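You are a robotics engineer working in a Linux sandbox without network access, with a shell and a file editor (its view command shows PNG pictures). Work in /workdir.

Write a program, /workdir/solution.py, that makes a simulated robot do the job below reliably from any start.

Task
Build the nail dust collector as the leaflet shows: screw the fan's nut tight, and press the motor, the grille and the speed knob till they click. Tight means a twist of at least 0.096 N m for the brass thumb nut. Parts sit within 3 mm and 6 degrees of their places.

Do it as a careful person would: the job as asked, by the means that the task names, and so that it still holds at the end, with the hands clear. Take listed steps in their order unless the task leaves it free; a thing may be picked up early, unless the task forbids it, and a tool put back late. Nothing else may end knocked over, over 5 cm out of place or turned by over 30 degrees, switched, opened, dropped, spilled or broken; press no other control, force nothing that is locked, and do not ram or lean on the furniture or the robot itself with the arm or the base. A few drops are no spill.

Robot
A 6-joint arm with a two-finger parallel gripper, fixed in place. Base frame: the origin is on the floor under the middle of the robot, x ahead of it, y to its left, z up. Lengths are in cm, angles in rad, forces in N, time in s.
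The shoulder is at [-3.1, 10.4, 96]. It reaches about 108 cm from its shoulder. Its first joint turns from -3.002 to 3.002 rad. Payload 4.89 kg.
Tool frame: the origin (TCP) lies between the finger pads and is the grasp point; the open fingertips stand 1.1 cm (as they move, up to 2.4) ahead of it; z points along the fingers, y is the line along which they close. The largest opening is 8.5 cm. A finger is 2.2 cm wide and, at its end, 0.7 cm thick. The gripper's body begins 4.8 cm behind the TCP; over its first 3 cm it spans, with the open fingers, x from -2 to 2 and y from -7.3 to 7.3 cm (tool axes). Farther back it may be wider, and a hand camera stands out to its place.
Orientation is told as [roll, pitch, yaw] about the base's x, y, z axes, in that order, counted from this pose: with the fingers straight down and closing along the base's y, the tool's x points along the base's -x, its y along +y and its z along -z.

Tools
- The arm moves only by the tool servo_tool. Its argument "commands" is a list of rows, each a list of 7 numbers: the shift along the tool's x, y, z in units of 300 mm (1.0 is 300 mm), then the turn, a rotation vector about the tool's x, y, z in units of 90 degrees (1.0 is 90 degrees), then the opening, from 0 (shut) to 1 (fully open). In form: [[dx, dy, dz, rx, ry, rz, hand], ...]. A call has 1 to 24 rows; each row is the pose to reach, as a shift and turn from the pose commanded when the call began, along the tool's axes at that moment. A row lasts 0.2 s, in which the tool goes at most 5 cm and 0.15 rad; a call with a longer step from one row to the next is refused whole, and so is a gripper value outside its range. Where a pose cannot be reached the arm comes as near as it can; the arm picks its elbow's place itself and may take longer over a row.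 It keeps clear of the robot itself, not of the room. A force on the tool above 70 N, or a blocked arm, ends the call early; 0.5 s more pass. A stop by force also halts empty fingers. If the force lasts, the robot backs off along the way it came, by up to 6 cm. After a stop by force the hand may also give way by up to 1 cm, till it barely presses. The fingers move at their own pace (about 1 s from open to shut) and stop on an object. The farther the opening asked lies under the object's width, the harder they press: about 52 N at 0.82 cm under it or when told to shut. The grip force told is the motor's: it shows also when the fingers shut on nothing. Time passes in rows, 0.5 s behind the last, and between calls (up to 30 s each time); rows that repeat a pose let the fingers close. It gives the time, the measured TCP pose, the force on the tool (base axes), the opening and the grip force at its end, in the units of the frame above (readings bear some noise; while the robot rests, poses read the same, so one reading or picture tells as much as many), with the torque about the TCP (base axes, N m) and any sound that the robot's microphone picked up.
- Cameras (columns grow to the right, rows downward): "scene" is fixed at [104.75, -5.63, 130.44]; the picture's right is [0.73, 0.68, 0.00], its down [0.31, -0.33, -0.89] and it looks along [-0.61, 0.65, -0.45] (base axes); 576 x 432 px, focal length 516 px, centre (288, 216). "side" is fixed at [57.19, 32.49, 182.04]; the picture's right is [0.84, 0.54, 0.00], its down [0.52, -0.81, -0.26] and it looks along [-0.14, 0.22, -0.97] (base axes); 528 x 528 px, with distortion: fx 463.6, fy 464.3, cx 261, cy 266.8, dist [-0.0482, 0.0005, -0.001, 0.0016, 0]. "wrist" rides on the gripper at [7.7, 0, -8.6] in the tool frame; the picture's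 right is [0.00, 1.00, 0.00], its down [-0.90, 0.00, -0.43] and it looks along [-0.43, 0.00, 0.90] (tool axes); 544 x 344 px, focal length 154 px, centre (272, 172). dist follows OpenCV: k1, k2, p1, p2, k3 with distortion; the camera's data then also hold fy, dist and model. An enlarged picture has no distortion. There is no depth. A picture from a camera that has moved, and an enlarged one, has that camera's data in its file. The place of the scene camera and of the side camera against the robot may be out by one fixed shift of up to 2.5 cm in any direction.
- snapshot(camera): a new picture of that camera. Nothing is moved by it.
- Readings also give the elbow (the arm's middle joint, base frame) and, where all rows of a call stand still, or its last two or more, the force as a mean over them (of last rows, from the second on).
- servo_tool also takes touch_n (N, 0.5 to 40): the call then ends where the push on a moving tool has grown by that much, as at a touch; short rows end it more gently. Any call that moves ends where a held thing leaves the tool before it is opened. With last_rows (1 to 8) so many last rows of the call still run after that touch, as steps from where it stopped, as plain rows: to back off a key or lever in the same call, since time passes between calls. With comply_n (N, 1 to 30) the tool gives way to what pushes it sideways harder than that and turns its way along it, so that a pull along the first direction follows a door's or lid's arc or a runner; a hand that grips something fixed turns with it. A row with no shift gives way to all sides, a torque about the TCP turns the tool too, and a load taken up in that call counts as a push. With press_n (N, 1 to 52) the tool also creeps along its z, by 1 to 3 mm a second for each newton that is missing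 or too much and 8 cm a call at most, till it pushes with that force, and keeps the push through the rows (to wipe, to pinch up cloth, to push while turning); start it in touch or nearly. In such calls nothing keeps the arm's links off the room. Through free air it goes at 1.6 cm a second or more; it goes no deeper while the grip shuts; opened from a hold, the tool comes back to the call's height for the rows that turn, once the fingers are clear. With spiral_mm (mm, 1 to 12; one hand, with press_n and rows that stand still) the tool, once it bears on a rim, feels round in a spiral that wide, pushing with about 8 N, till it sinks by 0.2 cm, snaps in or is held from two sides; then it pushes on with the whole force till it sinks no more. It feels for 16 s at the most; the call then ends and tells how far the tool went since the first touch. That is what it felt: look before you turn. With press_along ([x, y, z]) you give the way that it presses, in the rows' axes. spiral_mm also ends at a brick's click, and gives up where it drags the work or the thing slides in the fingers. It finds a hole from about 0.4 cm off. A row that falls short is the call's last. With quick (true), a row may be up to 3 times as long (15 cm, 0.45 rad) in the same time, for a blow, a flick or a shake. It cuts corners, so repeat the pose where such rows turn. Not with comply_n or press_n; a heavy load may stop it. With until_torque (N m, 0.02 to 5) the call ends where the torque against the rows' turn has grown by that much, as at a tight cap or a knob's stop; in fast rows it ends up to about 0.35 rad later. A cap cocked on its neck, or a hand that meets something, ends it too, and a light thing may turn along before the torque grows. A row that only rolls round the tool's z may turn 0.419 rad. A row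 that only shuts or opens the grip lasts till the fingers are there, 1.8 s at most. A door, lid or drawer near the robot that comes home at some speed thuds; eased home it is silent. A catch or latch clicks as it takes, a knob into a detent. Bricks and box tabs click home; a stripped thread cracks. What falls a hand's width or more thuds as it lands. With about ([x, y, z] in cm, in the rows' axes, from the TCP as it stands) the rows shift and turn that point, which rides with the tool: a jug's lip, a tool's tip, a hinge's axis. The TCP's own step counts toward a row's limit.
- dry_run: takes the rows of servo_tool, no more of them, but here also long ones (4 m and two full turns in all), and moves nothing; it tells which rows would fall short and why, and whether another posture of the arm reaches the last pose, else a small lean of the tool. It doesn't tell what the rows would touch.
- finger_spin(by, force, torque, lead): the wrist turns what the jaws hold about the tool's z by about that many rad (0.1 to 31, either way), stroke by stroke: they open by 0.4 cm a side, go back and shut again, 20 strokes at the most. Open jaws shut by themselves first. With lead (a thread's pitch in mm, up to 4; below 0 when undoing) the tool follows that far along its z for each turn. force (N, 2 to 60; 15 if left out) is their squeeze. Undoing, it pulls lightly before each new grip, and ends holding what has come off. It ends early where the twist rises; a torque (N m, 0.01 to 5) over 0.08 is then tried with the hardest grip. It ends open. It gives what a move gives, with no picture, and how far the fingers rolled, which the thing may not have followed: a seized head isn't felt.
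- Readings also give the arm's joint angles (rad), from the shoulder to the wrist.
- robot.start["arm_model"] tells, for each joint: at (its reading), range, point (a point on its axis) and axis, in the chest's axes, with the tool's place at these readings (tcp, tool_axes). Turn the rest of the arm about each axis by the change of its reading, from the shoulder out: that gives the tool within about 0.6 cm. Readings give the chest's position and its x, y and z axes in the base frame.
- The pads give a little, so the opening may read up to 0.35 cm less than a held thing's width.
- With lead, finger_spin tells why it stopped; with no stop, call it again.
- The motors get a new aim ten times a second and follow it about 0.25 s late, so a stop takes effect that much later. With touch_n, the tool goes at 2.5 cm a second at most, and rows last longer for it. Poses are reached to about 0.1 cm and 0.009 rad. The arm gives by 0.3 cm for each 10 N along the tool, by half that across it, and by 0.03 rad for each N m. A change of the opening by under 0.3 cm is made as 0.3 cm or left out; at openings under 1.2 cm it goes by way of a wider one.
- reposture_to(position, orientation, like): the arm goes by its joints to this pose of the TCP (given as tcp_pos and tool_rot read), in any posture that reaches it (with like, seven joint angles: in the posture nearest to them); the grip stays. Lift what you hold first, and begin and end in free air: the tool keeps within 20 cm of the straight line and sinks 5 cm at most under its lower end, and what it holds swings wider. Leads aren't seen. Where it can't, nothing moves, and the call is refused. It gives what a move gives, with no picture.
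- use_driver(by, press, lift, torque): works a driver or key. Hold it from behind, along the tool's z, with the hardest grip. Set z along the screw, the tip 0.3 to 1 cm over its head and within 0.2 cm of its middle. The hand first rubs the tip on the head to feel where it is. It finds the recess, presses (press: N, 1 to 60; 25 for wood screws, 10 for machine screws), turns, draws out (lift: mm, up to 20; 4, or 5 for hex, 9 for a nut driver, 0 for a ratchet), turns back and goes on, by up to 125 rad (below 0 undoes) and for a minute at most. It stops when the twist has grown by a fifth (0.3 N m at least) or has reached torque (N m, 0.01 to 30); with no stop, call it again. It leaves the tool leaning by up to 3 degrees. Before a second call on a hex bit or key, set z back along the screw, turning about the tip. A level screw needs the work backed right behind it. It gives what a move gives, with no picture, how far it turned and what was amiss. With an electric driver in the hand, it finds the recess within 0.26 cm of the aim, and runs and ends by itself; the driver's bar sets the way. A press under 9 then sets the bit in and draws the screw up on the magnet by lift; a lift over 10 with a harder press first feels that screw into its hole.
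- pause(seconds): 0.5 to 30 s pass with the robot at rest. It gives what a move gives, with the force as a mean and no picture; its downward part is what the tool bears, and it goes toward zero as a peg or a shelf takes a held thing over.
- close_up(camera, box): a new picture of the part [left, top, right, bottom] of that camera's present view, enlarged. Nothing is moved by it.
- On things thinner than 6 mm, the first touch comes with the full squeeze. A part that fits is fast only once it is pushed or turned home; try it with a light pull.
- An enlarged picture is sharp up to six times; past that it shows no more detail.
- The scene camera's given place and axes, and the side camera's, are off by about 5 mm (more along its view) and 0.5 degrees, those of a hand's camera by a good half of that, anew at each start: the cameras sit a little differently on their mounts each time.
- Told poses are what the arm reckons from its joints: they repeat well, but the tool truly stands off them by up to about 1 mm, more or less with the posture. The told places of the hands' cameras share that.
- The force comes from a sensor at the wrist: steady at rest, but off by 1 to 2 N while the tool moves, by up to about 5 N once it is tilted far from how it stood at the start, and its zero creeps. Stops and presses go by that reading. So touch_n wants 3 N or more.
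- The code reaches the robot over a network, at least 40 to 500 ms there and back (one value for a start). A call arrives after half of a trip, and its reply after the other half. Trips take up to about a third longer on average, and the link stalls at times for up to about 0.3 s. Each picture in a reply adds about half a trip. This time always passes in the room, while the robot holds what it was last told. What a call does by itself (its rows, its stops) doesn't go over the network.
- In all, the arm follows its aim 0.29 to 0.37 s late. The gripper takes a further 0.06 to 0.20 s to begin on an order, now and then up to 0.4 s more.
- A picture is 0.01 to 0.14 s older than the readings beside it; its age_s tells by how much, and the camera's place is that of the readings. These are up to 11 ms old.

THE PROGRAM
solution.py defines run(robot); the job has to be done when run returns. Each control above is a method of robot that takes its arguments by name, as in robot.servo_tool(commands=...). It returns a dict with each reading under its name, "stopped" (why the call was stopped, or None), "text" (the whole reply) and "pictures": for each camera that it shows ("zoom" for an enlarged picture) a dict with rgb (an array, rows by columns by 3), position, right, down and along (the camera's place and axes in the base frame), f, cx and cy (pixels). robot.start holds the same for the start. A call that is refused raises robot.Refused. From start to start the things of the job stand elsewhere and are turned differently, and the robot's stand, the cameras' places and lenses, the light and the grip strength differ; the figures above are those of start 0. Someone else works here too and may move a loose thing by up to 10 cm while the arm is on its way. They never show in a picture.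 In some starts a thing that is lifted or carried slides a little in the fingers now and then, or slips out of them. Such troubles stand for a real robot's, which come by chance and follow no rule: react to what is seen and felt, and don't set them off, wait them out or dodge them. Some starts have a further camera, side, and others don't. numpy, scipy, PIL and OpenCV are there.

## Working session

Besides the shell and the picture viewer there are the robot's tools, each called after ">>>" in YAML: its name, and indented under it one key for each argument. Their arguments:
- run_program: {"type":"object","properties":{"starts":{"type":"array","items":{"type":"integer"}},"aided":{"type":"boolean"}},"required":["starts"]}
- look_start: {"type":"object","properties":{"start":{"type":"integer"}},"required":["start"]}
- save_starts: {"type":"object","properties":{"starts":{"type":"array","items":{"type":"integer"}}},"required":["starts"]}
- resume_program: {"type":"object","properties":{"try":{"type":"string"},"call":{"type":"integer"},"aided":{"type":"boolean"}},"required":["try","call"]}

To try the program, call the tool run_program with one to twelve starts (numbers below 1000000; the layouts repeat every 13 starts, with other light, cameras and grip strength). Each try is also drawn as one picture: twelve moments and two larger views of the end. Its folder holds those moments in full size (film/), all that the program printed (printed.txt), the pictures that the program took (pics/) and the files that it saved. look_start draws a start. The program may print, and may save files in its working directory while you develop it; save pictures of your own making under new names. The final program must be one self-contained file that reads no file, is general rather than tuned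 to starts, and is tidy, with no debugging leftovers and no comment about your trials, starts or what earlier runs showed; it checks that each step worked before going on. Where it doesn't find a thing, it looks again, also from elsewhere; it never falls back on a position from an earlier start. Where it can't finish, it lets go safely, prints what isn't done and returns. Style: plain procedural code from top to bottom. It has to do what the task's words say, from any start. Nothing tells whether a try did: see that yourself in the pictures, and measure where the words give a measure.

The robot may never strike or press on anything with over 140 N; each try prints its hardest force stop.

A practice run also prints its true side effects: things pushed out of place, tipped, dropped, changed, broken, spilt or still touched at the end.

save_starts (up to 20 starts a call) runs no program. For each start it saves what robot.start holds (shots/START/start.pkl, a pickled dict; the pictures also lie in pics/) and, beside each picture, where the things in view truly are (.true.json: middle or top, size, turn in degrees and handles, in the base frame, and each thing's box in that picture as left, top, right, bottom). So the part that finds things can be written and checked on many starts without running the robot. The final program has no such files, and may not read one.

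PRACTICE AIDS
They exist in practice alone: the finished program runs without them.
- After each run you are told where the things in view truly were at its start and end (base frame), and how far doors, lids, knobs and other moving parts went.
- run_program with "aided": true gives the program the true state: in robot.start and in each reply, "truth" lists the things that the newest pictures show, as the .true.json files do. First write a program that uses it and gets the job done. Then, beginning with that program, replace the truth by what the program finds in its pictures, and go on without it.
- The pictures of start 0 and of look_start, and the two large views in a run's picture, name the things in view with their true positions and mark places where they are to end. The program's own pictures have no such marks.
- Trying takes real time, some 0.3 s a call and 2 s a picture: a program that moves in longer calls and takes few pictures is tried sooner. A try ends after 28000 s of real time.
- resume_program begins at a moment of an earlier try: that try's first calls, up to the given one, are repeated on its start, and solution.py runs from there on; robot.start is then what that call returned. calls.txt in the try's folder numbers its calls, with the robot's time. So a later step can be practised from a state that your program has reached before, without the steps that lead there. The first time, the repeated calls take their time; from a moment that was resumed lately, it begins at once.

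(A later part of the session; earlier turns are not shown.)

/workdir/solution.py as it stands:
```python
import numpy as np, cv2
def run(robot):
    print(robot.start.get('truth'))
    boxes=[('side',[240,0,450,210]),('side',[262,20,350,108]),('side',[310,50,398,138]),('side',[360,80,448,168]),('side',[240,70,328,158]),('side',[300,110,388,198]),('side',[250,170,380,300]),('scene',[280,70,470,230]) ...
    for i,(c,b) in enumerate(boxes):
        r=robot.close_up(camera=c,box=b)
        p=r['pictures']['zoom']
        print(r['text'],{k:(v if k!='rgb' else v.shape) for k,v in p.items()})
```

View /workdir/v/a.png

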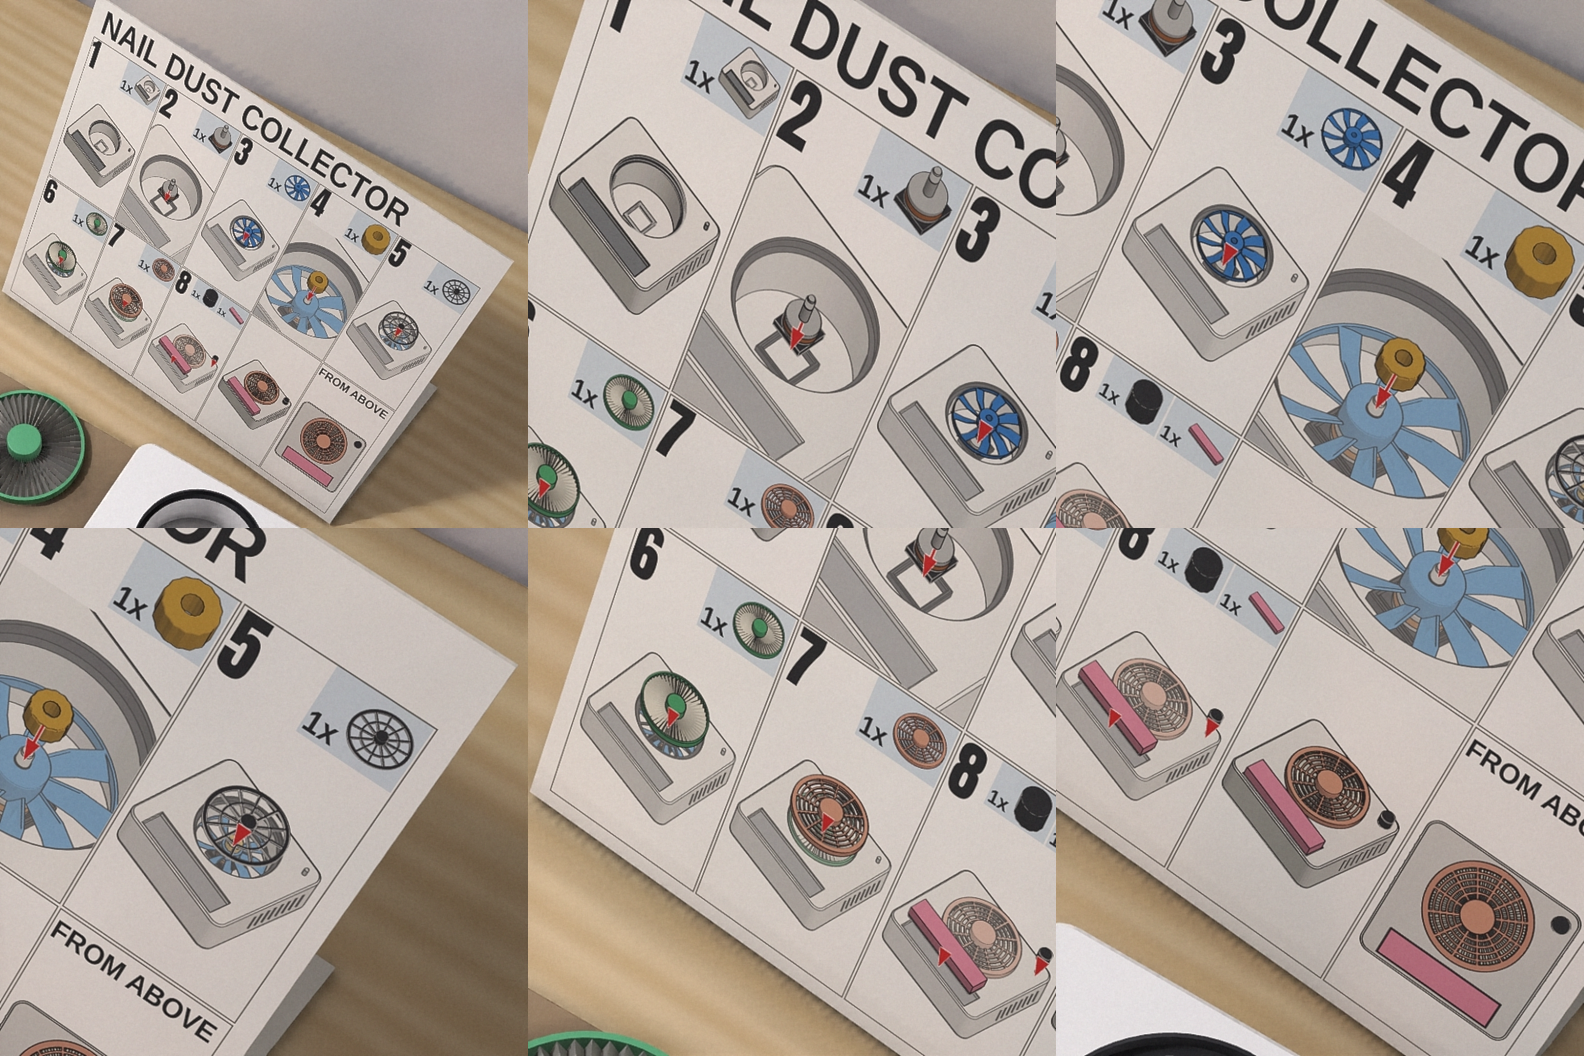

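View /workdir/v/b.png

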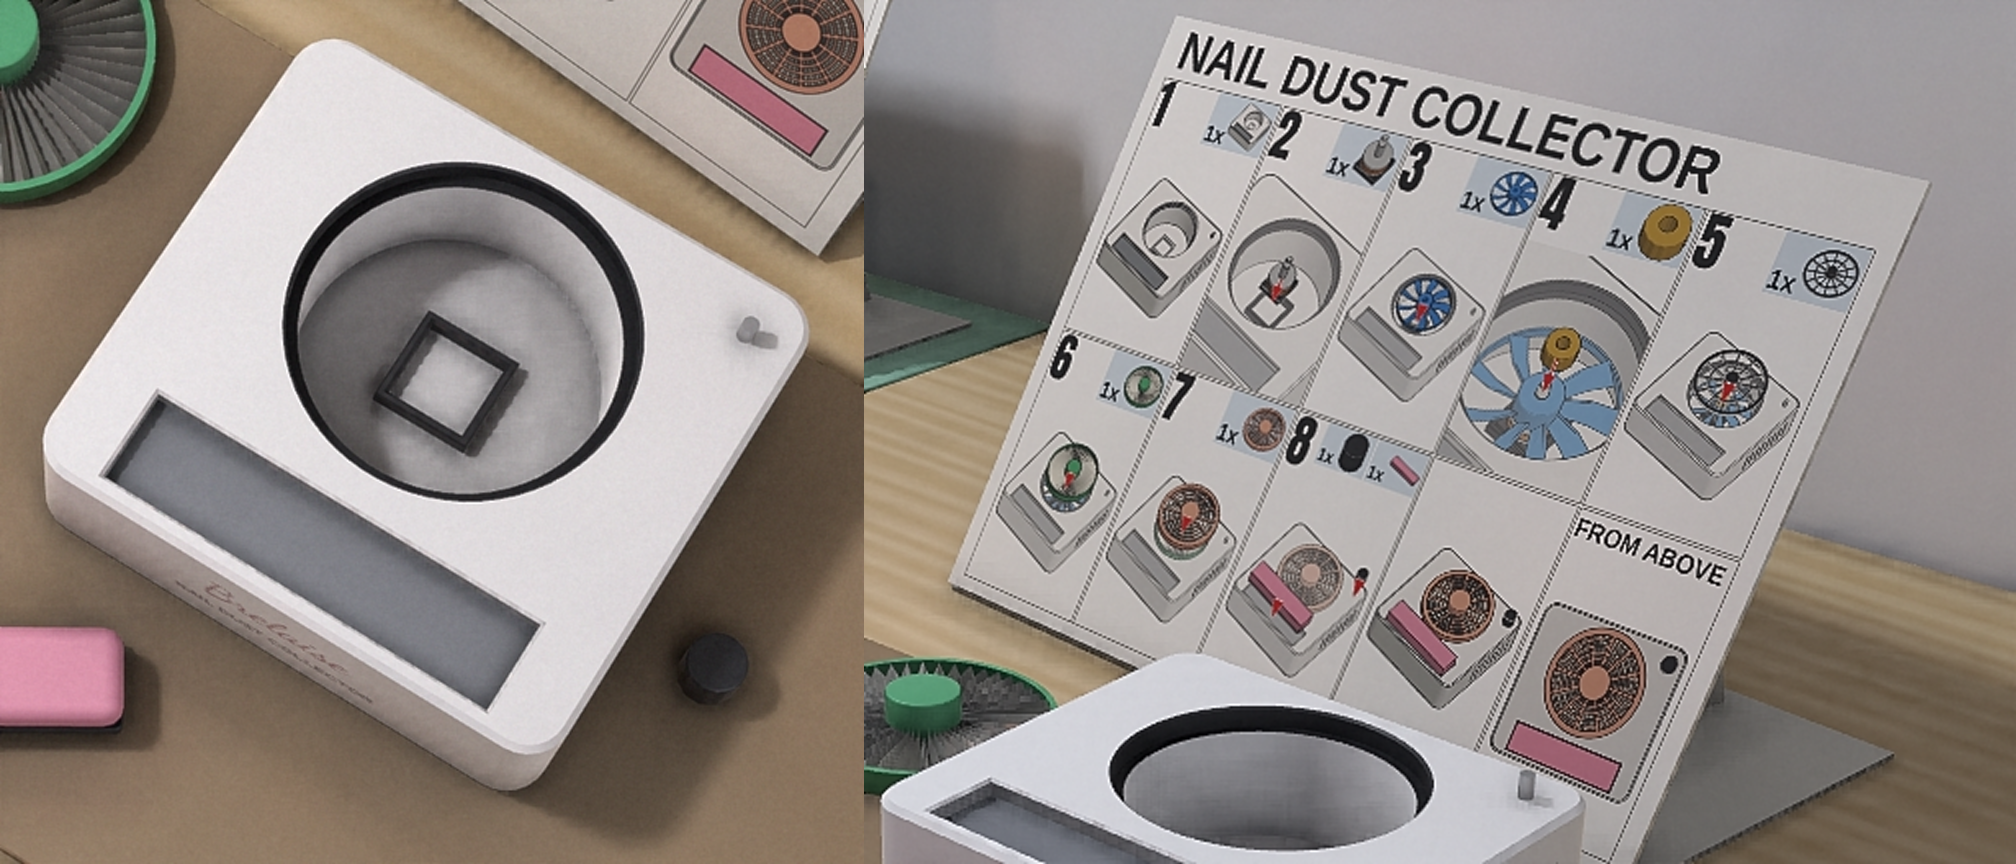

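View /workdir/runs/002_start0/film.png

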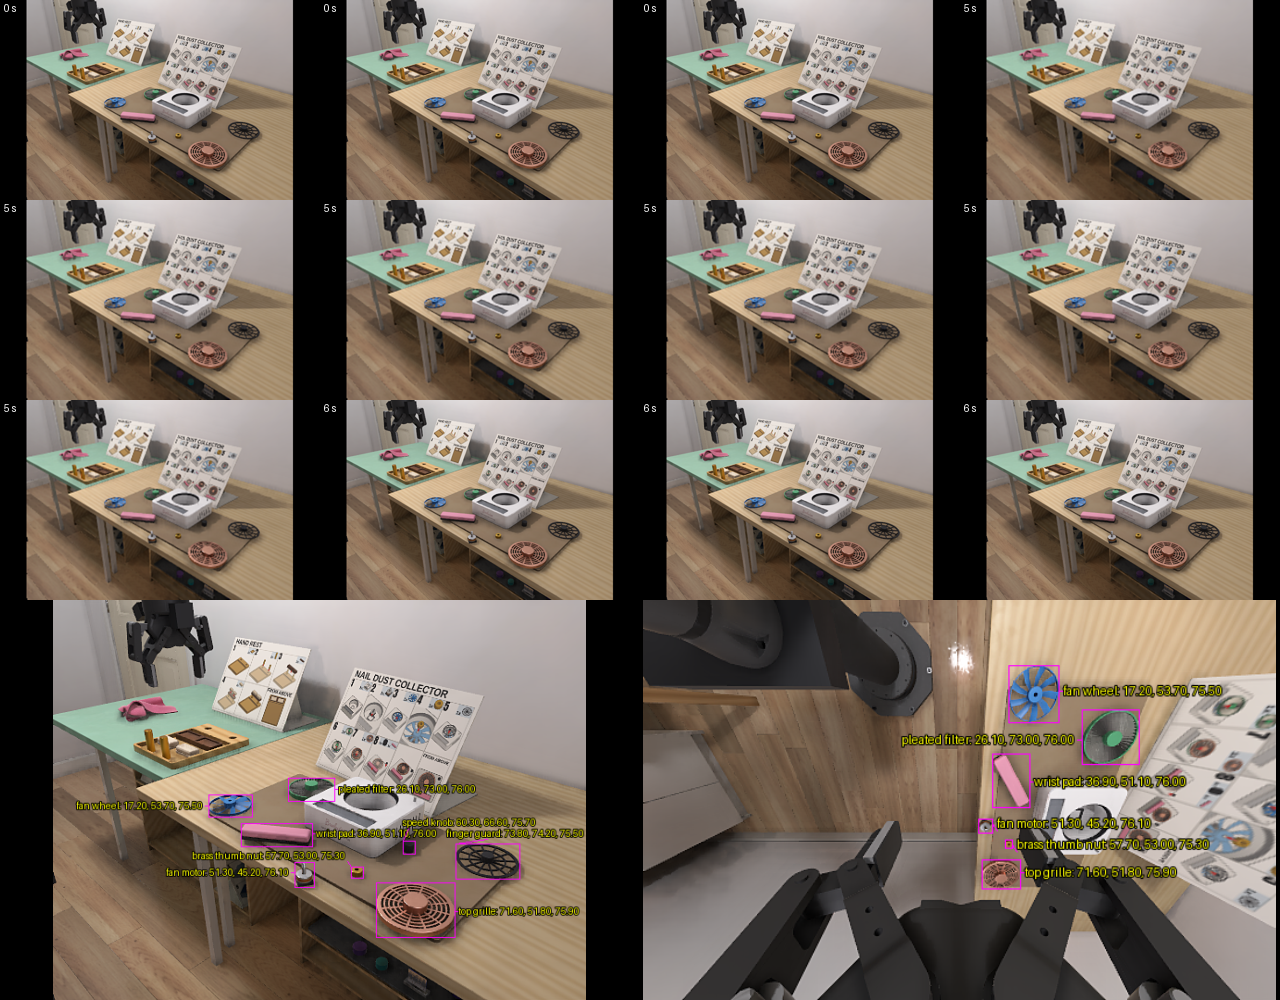

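```bash
cd /workdir; python3 -c "
import pickle,cv2,numpy as np,json
for s in range(13):
    d=pickle.load(open(f'shots/{s}/start.pkl','rb'))
    m=d['arm_model']
    T={}
    for c in ('scene','side','wrist'):
        for th in json.load(open(f'shots/{s}/pics/000_{c}.true.json'))['things']: T[th['name']]=th
    p0=np.array(m['point'][0][:2])
    print(s,m['point'][0],np.round(m['at'],2),{k.split()[-1]:(round(float(np.linalg.norm(np.array(v['centre'][:2])-p0)),1),v['tilt']) for k,v in T.items()})
    if 'dust collector housing' in T: print('     ',T['dust collector housing'])
"
python3 -c "
import pickle,cv2,numpy as np
ims=[cv2.resize(pickle.load(open(f'shots/{s}/start.pkl','rb'))['pictures']['side']['rgb'],(440,440),interpolation=cv2.INTER_AREA) for s in range(1,13)]
cv2.imwrite('v/a.png',np.vstack([np.hstack(ims[i*4:i*4+4]) for i in range(3)])[:,:,::-1])"
```

```text
0 [6.0, 0.0, 0.0] [ 0.72 -0.18  0.    1.82  1.65  1.57  0.72] {'wheel': (54.9, 0), 'guard': (100.5, 0), 'filter': (75.7, 0), 'pad': (59.7, 0), 'motor': (64.0, 0), 'nut': (74.0, 0), 'grille': (83.6, 0), 'knob': (85.9, 0)}
1 [6.0, 0.0, 0.0] [1.14 0.32 0.   1.52 1.84 1.57 1.14] {'wheel': (65.9, 0), 'guard': (102.4, 0), 'filter': (86.2, 0), 'pad': (68.9, 0), 'motor': (74.7, 91), 'nut': (81.3, 0), 'grille': (91.6, 0), 'knob': (85.3, 0), 'housing': (86.3, 0), 'board': (81.8, 0)}
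      {'name': 'dust collector housing', 'centre': [42.0, 78.4, 78.4], 'size': [20.0, 18.8, 7.2], 'yaw': 0.0, 'tilt': 0, 'foot_top_z': [74.8, 82.0], 'box': [296, 181, 386, 254]}
2 [6.0, 0.0, 0.0] [ 0.21 -0.27  0.    2.08  1.81  1.57  0.2 ] {'wheel': (47.2, 9), 'guard': (88.8, 0), 'filter': (65.2, 0), 'pad': (48.6, 0), 'motor': (58.2, 91), 'nut': (69.1, 0), 'grille': (80.7, 7), 'knob': (65.8, 0), 'board': (67.4, 0)}
3 [6.0, 0.0, 0.0] [ 1.1  -0.2   0.    1.92  1.72  1.57  1.1 ] {'wheel': (52.1, 0), 'guard': (89.6, 0), 'filter': (67.9, 0), 'pad': (55.7, 0), 'motor': (66.1, 91), 'nut': (56.7, 0), 'grille': (78.4, 0), 'knob': (77.1, 0)}
4 [6.0, 0.0, 0.0] [0.84 0.13 0.   1.71 1.84 1.57 0.84] {'wheel': (55.5, 0), 'guard': (100.1, 0), 'filter': (81.1, 0), 'pad': (64.4, 0), 'motor': (74.1, 91), 'nut': (72.4, 0), 'grille': (87.0, 6), 'knob': (79.0, 0), 'board': (77.4, 0), 'housing': (81.8, 0)}
      {'name': 'dust collector housing', 'centre': [42.0, 73.4, 78.4], 'size': [20.0, 18.8, 7.2], 'yaw': 0.0, 'tilt': 0, 'foot_top_z': [74.8, 82.0], 'box': [324, 133, 435, 216]}
5 [6.0, 0.0, 0.0] [ 0.8  -0.23  0.    2.04  1.81  1.57  0.8 ] {'wheel': (51.4, 9), 'guard': (93.0, 0), 'filter': (75.8, 7), 'pad': (55.0, 0), 'motor': (67.7, 91), 'nut': (70.9, 0), 'grille': (84.9, 6), 'knob': (77.3, 0), 'board': (71.4, 0), 'housing': (75.5, 0)}
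      {'name': 'dust collector housing', 'centre': [47.0, 63.4, 78.4], 'size': [20.0, 18.8, 7.2], 'yaw': 0.0, 'tilt': 0, 'foot_top_z': [74.8, 82.0], 'box': [323, 184, 417, 252]}
6 [6.0, 0.0, 0.0] [0.14 0.01 0.   1.76 1.76 1.57 0.14] {'wheel': (47.3, 0), 'guard': (93.0, 0), 'filter': (71.8, 0), 'pad': (54.8, 0), 'motor': (70.9, 91), 'nut': (66.4, 39), 'grille': (85.0, 0), 'knob': (64.4, 0)}
7 [6.0, 0.0, 0.0] [0.53 0.21 0.   1.52 1.73 1.57 0.53] {'wheel': (57.6, 0), 'guard': (100.4, 0), 'filter': (81.2, 0), 'pad': (69.4, 0), 'motor': (71.3, 103), 'nut': (82.4, 0), 'grille': (89.2, 6), 'knob': (88.0, 0), 'board': (79.8, 0), 'housing': (84.1, 0)}
      {'name': 'dust collector housing', 'centre': [47.0, 73.4, 78.4], 'size': [20.0, 18.8, 7.2], 'yaw': 0.0, 'tilt': 0, 'foot_top_z': [74.8, 82.0], 'box': [352, 75, 482, 170]}
8 [6.0, 0.0, 0.0] [ 0.2  -0.22  0.    1.84  1.62  1.57  0.2 ] {'wheel': (55.4, 0), 'guard': (101.6, 0), 'filter': (80.2, 0), 'pad': (66.9, 0), 'motor': (75.0, 91), 'nut': (61.5, 28), 'grille': (88.1, 7), 'knob': (75.3, 0)}
9 [6.0, 0.0, 0.0] [ 0.18 -0.08  0.    1.81  1.73  1.57  0.18] {'wheel': (52.8, 0), 'guard': (104.7, 0), 'filter': (73.3, 0), 'pad': (57.9, 0), 'motor': (87.0, 91), 'nut': (73.9, 0), 'grille': (90.3, 0), 'knob': (66.3, 0)}
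10 [6.0, 0.0, 0.0] [0.89 0.02 0.   1.67 1.69 1.57 0.89] {'wheel': (52.1, 0), 'guard': (100.2, 0), 'filter': (76.6, 0), 'pad': (67.9, 0), 'motor': (72.1, 0), 'nut': (59.4, 0), 'grille': (92.4, 0), 'knob': (83.7, 0)}
11 [6.0, 0.0, 0.0] [0.04 0.07 0.   1.8  1.87 1.57 0.04] {'wheel': (55.9, 0), 'guard': (100.1, 0), 'filter': (79.8, 0), 'pad': (64.0, 0), 'motor': (81.6, 91), 'nut': (74.2, 37), 'grille': (89.3, 0), 'knob': (87.6, 0)}
12 [6.0, 0.0, 0.0] [0.77 0.23 0.   1.44 1.67 1.57 0.77] {'wheel': (46.1, 0), 'guard': (95.2, 0), 'filter': (66.4, 0), 'pad': (54.6, 0), 'motor': (59.1, 91), 'nut': (49.5, 0), 'grille': (82.7, 6), 'knob': (65.7, 0), 'housing': (71.4, 0), 'board': (67.4, 0)}
      {'name': 'dust collector housing', 'centre': [47.0, 58.4, 78.4], 'size': [20.0, 18.8, 7.2], 'yaw': 0.0, 'tilt': 0, 'foot_top_z': [74.8, 82.0], 'box': [267, 120, 348, 197]}
```

View /workdir/v/a.png

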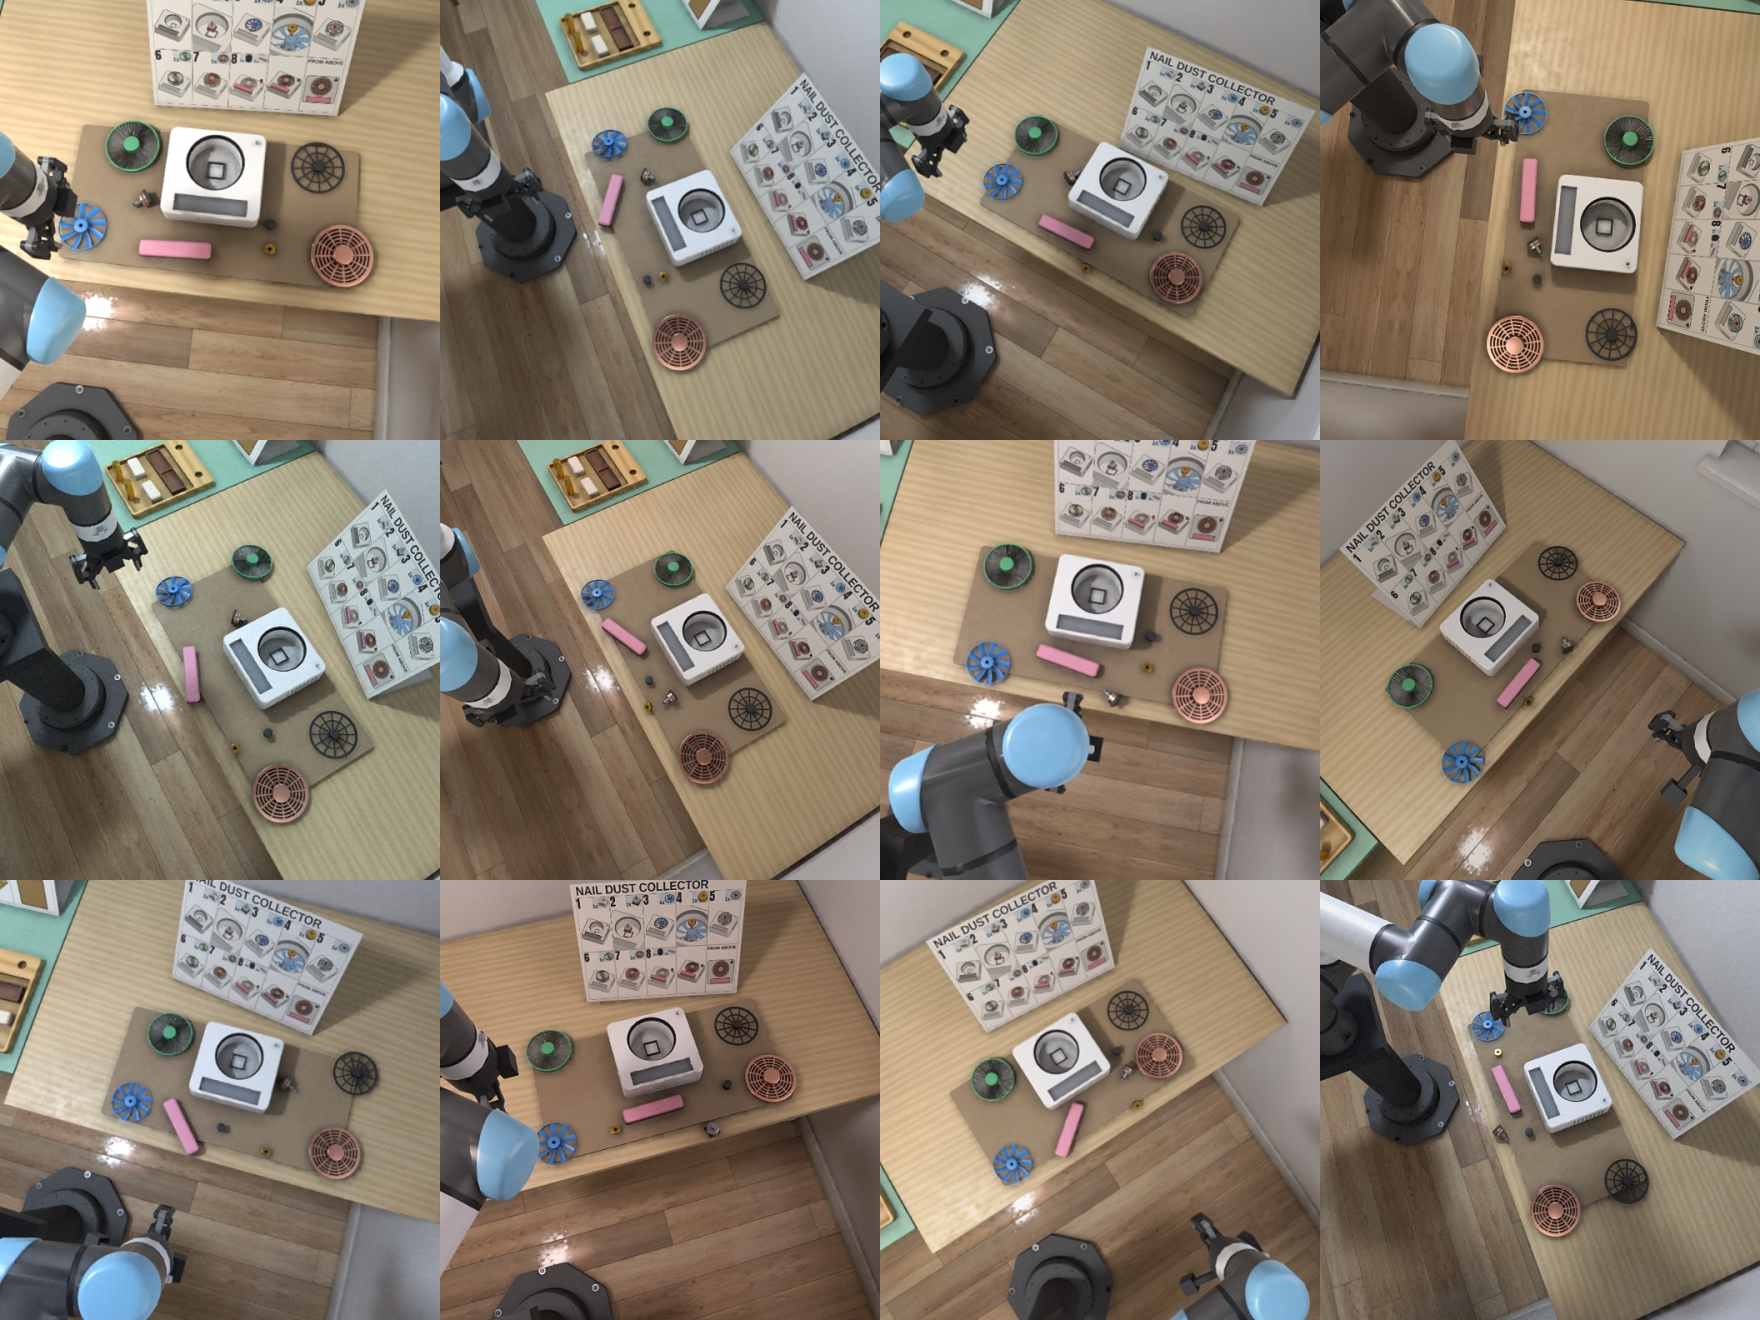

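```bash
cd /workdir
cat > base.py <<'EOF'
import numpy as np, cv2, pickle, time
from scipy.spatial.transform import Rotation as Rot
DOWN=np.diag([-1.,1.,-1.])
def rotm(v): return Rot.from_rotvec(v).as_matrix()
def rotv(R): return Rot.from_matrix(R).as_rotvec()
def pose_of(r): return np.array(r['tcp_pos'],float), Rot.from_euler('xyz',r['tool_rot']).as_matrix()@DOWN
def down(yaw): return rotm([0,0,yaw])@DOWN
S={}
def init(robot):
    S['robot']=robot; S['r']=robot.start; S['p'],S['R']=pose_of(robot.start); S['g']=1.0; S['log']=[]
def move(p,R=None,g=None,step=4.0,hold=0,**kw):
    robot=S['robot']
    p=np.array(p,float); R=S['R'] if R is None else R; g=S['g'] if g is None else g
    while True:
        d=S['R'].T@(p-S['p']); w=rotv(S['R'].T@R)
        n=max(1,int(np.ceil(max(np.linalg.norm(d)/step,np.linalg.norm(w)/0.14))))
        m=min(n,24-hold)
        rows=[[*(d*(i+1)/n/30),*(w*(i+1)/n/(np.pi/2)),g] for i in range(m)]
        rows+=[rows[-1]]*hold
        t=time.time()
        r=robot.servo_tool(commands=[[float(x) for x in q] for q in rows],**kw)
        S['r']=r; S['g']=g
        S['p']=S['p']+S['R']@d*m/n; S['R']=S['R']@rotm(w*m/n)
        pm,Rm=pose_of(r)
        print('move',np.round(S['p'],2),'err',np.round(pm-S['p'],2),np.round(rotv(Rm@S['R'].T),3),'F',r['ft_force'],'w',r['gripper_width'],r['grasp_force'],'stop',r['stopped'],list(r['pictures']),round(time.time()-t,1))
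        if r['stopped']:
            print(r['text']); S['p'],S['R']=pm,Rm; return r
        if m==n: return r
def shot(tag,box=None,cam='wrist'):
    robot=S['robot']; t=time.time()
    r=robot.close_up(camera=cam,box=[int(b) for b in box]) if box is not None else robot.snapshot(camera=cam)
    pic=r['pictures']['zoom' if box is not None else cam]
    S['log'].append(dict(tag=tag,pic=pic,state={k:v for k,v in S['r'].items() if k!='pictures'},truth=r.get('truth')))
    print('shot',tag,list(r.keys()),round(time.time()-t,1))
    return pic
def proj(pic,X):
    d=np.asarray(X,float)-pic['position']
    z=d@pic['along']
    return np.stack([pic['cx']+pic['f']*(d@pic['right'])/z,pic['cy']+pic['f']*(d@pic['down'])/z],-1)
def nominal_cam():
    p,R=pose_of(S['r'])
    return dict(position=p+R@[7.7,0,-8.6],right=R@[0,1,0],down=R@[-.9024,0,-.4307],along=R@[-.4307,0,.9024],f=154.1,cx=272,cy=172)
def zoom_at(tag,X,rad):
    c=nominal_cam(); u=proj(c,X); z=(np.array(X)-c['position'])@c['along']
    h=max(29,rad*154/z); w=h*544/344
    h=min(h,171); w=min(w,271)
    x=np.clip(u[0],w,544-w); y=np.clip(u[1],h,344-h)
    return shot(tag,[x-w,y-h,x+w,y+h])
def dump(): pickle.dump(S['log'],open('log.pkl','wb'))
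EOF
cat base.py > solution.py; cat >> solution.py <<'EOF'
def run(robot):
    init(robot)
    T={t['name']:t for t in robot.start['truth']}
    r=move(S['p']+[0,0,-1]); print(r['text']); print(r.keys())
    for name,rad in (('fan wheel',6),('pleated filter',7),('wrist pad',8),('fan motor',3),('brass thumb nut',2),('speed knob',2),('top grille',7),('finger guard',7)):
        c=np.array(T[name]['centre'])
        az=np.arctan2(c[1],c[0]-6); e=np.array([np.cos(az),np.sin(az),0])
        for k,(off,h) in enumerate(((4,14),(0,9))):
            move([*(c+e*off)[:2],74.8+h],down(az),hold=2)
            zoom_at(name,c,rad)
        move(S['p']+[0,0,6])
    c=np.array([47,60.5,81.])
    for yaw in (0,1.57):
        e=np.array([np.cos(yaw),np.sin(yaw),0])
        move(c+e*6+[0,0,10],down(yaw),hold=2); shot('housing'); zoom_at('housing',c,8)
    dump()
EOF
```

```text
(no output)
```

>>> run_program:
  starts: [2]
  aided: true

```text
start 2: the program ran to its end; ended at 58 s after 47 calls; force stops 0; side effects: none; picture: runs/003_start2/film.png
truly, at the start (base frame, cm): fan wheel middle [15.5, 46.2, 75.6], turned -55.0 degrees; finger guard middle [68.2, 63.4, 75.5], turned -66.0 degrees; pleated filter middle [16.3, 64.4, 76.0], turned -172.0 degrees; wrist pad middle [33.1, 40.3, 76.0], turned -35.0 degrees; fan motor middle [30.7, 52.7, 76.3], turned 46.0 degrees; brass thumb nut middle [58.2, 45.3, 75.3], turned 160.0 degrees; top grille middle [74.6, 42.5, 75.9], turned 10.0 degrees; speed knob middle [57.4, 41.1, 75.7], turned 161.0 degrees; brown parts board middle [47.0, 53.5, 74.4], turned 0.0 degrees
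truly, at the end (base frame, cm): fan wheel middle [15.5, 46.2, 75.6], turned -55.0 degrees; finger guard middle [68.2, 63.4, 75.5], turned -66.0 degrees; pleated filter middle [16.3, 64.4, 76.0], turned -172.0 degrees; wrist pad middle [33.1, 40.3, 76.0], turned -35.0 degrees; fan motor middle [30.7, 52.7, 76.3], turned 46.0 degrees; brass thumb nut middle [58.2, 45.3, 75.3], turned 160.0 degrees; top grille middle [74.6, 42.5, 75.9], turned 10.0 degrees; speed knob middle [57.4, 41.1, 75.7], turned 161.0 degrees; dust collector housing middle [47.0, 58.4, 78.4], turned 0.0 degrees; brown parts board middle [47.0, 53.5, 74.4], turned 0.0 degrees; dust collector leaflet middle [52.0, 88.0, 87.3], turned 1.0 degrees
ped', 'text', '5.91 times; it has an f, cx and cy of its own', 'truth', 'pictures'] 0.6
move [58.2 45.3 89.8] err [-0.07  0.06  0.  ] [ 0.002 -0.002  0.001] F [-0.4, -0.2, -0.4] w 8.52 0.0 stop None [] 0.7
move [60.52 43.6  88.8 ] err [-0.05  0.01 -0.02] [ 0.    -0.     0.001] F [0.0, 0.1, -0.3] w 8.52 0.0 stop None [] 0.7
shot speed knob ['stopped', 'text', '5.91 times; it has an f, cx and cy of its own', 'truth', 'pictures'] 0.4
move [57.4 41.1 83.8] err [-0.05  0.06  0.02] [ 0.001 -0.001  0.002] F [0.6, -0.2, 0.0] w 8.52 0.1 stop None [] 0.7
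shot speed knob ['stopped', 'text', '5.91 times; it has an f, cx and cy of its own', 'truth', 'pictures'] 0.5
move [57.4 41.1 89.8] err [-0.1   0.03  0.02] [ 0.001 -0.001  0.002] F [0.1, 0.1, 0.1] w 8.52 0.1 stop None [] 0.6
move [78.   44.61 88.8 ] err [-0.05  0.04 -0.01] [-0.002 -0.004  0.002] F [-0.3, -0.3, 0.4] w 8.52 0.1 stop None [] 1.1
shot top grille ['stopped', 'text', '3.34 times; it has an f, cx and cy of its own', 'truth', 'pictures'] 0.5
move [74.6 42.5 83.8] err [0.   0.06 0.02] [-0.002 -0.004  0.002] F [0.3, 0.3, 0.2] w 8.52 0.0 stop None [] 0.8
shot top grille ['stopped', 'text', '2.91 times; it has an f, cx and cy of its own', 'truth', 'pictures'] 0.7
move [74.6 42.5 89.8] err [-0.04  0.07  0.  ] [-0.002 -0.004  0.002] F [-0.1, -0.2, -0.3] w 8.52 0.1 stop None [] 0.6
move [71.   66.26 88.8 ] err [ 0.26 -2.86  0.14] [ 0.001 -0.004 -0.029] F [0.5, -0.4, -0.3] w 8.52 0.0 stop None [] 1.1
shot finger guard ['stopped', 'text', '3.55 times; it has an f, cx and cy of its own', 'truth', 'pictures'] 0.4
move [68.2 63.4 83.8] err [ 0.19 -2.83  0.14] [ 0.001 -0.004 -0.029] F [0.3, 0.3, -0.2] w 8.52 0.1 stop None [] 0.9
shot finger guard ['stopped', 'text', '3.10 times; it has an f, cx and cy of its own', 'truth', 'pictures'] 0.5
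move [68.2 63.4 89.8] err [ 0.18 -2.84  0.13] [ 0.001 -0.004 -0.029] F [0.0, 0.1, -0.4] w 8.52 0.1 stop None [] 0.7
move [53.  60.5 91. ] err [ 0.1 -2.4  0. ] [ 0.005 -0.005 -0.028] F [0.6, 0.4, -0.1] w 8.52 0.0 stop None [] 1.1
shot housing ['stopped', 'text', 'taken', 'truth', 'pictures'] 0.4
shot housing ['stopped', 'text', '2.43 times; it has an f, cx and cy of its own', 'truth', 'pictures'] 0.5
move [47.  66.5 91. ] err [ 0.31 -2.18  0.06] [ 0.005 -0.002 -0.026] F [0.5, -0.4, -0.2] w 8.52 0.2 stop None [] 1.5
shot housing ['stopped', 'text', 'taken', 'truth', 'pictures'] 0.5
shot housing ['stopped', 'text', '2.58 times; it has an f, cx and cy of its own', 'truth', 'pictures'] 0.4
```

```bash
cd /workdir; ls runs/003_start2; head -22 runs/003_start2/printed.txt | cut -c1-400; cat > mont.py <<'EOF'
import pickle,cv2,numpy as np,sys
def mont(ims,cols,out,scale=1,labels=None):
    h=max(i.shape[0] for i in ims); w=max(i.shape[1] for i in ims)
    rows=(len(ims)+cols-1)//cols
    M=np.zeros((rows*h,cols*w,3),np.uint8)
    for k,i in enumerate(ims):
        i=np.ascontiguousarray(i).copy()
        if labels: cv2.putText(i,str(labels[k]),(3,14),0,0.5,(255,255,0),1)
        M[k//cols*h:k//cols*h+i.shape[0],k%cols*w:k%cols*w+i.shape[1]]=i
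    if scale!=1: M=cv2.resize(M,None,fx=scale,fy=scale,interpolation=cv2.INTER_CUBIC if scale>1 else cv2.INTER_AREA)
    cv2.imwrite(out,M[:,:,::-1])
if __name__=='__main__':
    L=pickle.load(open(sys.argv[1]+'/log.pkl','rb'))
    idx=eval(sys.argv[2]); idx=[i for i in idx if i<len(L)]
    mont([L[i]['pic']['rgb'] for i in idx],int(sys.argv[3]),'v/a.png',float(sys.argv[4]) if len(sys.argv)>4 else 1,[f"{i} {L[i]['tag']}" for i in idx])
EOF
python3 mont.py runs/003_start2 "range(12)" 3
```

```text
calls.txt
film
film.png
log.pkl
pics
printed.txt
solution.py
move [ 39.    20.59 102.36] err [-0.01  0.01  0.02] [0. 0. 0.] F [0.1, -0.5, 0.2] w 8.52 0.1 stop None [] 0.5
time: 1.0
tcp_pos: [38.99, 20.6, 102.38]
tool_rot: [-0.002, 0.003, 0.005]
ft_force: [0.1, -0.5, 0.2]
torque: [0.06, 0.0, 0.01]
gripper_width: 8.52
grasp_force: 0.1
joint angles: [0.206, -0.267, 0.0, 2.105, 1.836, 1.571, 0.201]
elbow: [-5.1, -1.58, 137.01]
joints allow a turn about the tool's z of: [2.793, -3.142]
chest position: [0.01, -0.0, 96.01]
chest axes: [[1.0, 0.0, 0.0], [0.0, 1.0, 0.0], [0.0, 0.0, 1.0]]
dict_keys(['stopped', 'text', 'time', 'tcp_pos', 'tool_rot', 'ft_force', 'torque', 'gripper_width', 'grasp_force', 'joint angles', 'elbow', "joints allow a turn about the tool's z of", 'chest position', 'chest axes', 'truth', 'pictures'])
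move [16.31 50.12 88.8 ] err [-0.1  -0.01  0.  ] [0.    0.002 0.   ] F [0.5, -0.3, -0.3] w 8.52 0.2 stop None [] 1.5
shot fan wheel ['stopped', 'text', '3.95 times; it has an f, cx and cy of its own', 'truth', 'pictures'] 0.5
move [15.5 46.2 83.8] err [-0.03 -0.01  0.06] [0.001 0.003 0.   ] F [0.3, 0.0, 0.1] w 8.52 0.1 stop None [] 0.8
shot fan wheel ['stopped', 'text', '3.44 times; it has an f, cx and cy of its own', 'truth', 'pictures'] 0.6
move [15.5 46.2 89.8] err [-0.05 -0.02  0.  ] [0.002 0.002 0.   ] F [-0.1, 0.3, -0.5] w 8.52 0.1 stop None [] 0.6
move [16.93 68.35 88.8 ] err [-0.08 -0.01  0.05] [ 0.005 -0.001 -0.004] F [-0.3, -0.6, -0.3] w 8.52 0.0 stop None [] 1.1
shot pleated filter ['stopped', 'text', '3.34 times; it has an f, cx and cy of its own', 'truth', 'pictures'] 0.5
move [16.3 64.4 83.8] err [-0.04  0.    0.07] [ 0.005 -0.001 -0.004] F [0.3, 0.2, 0.2] w 8.52 0.0 stop None [] 0.8
```

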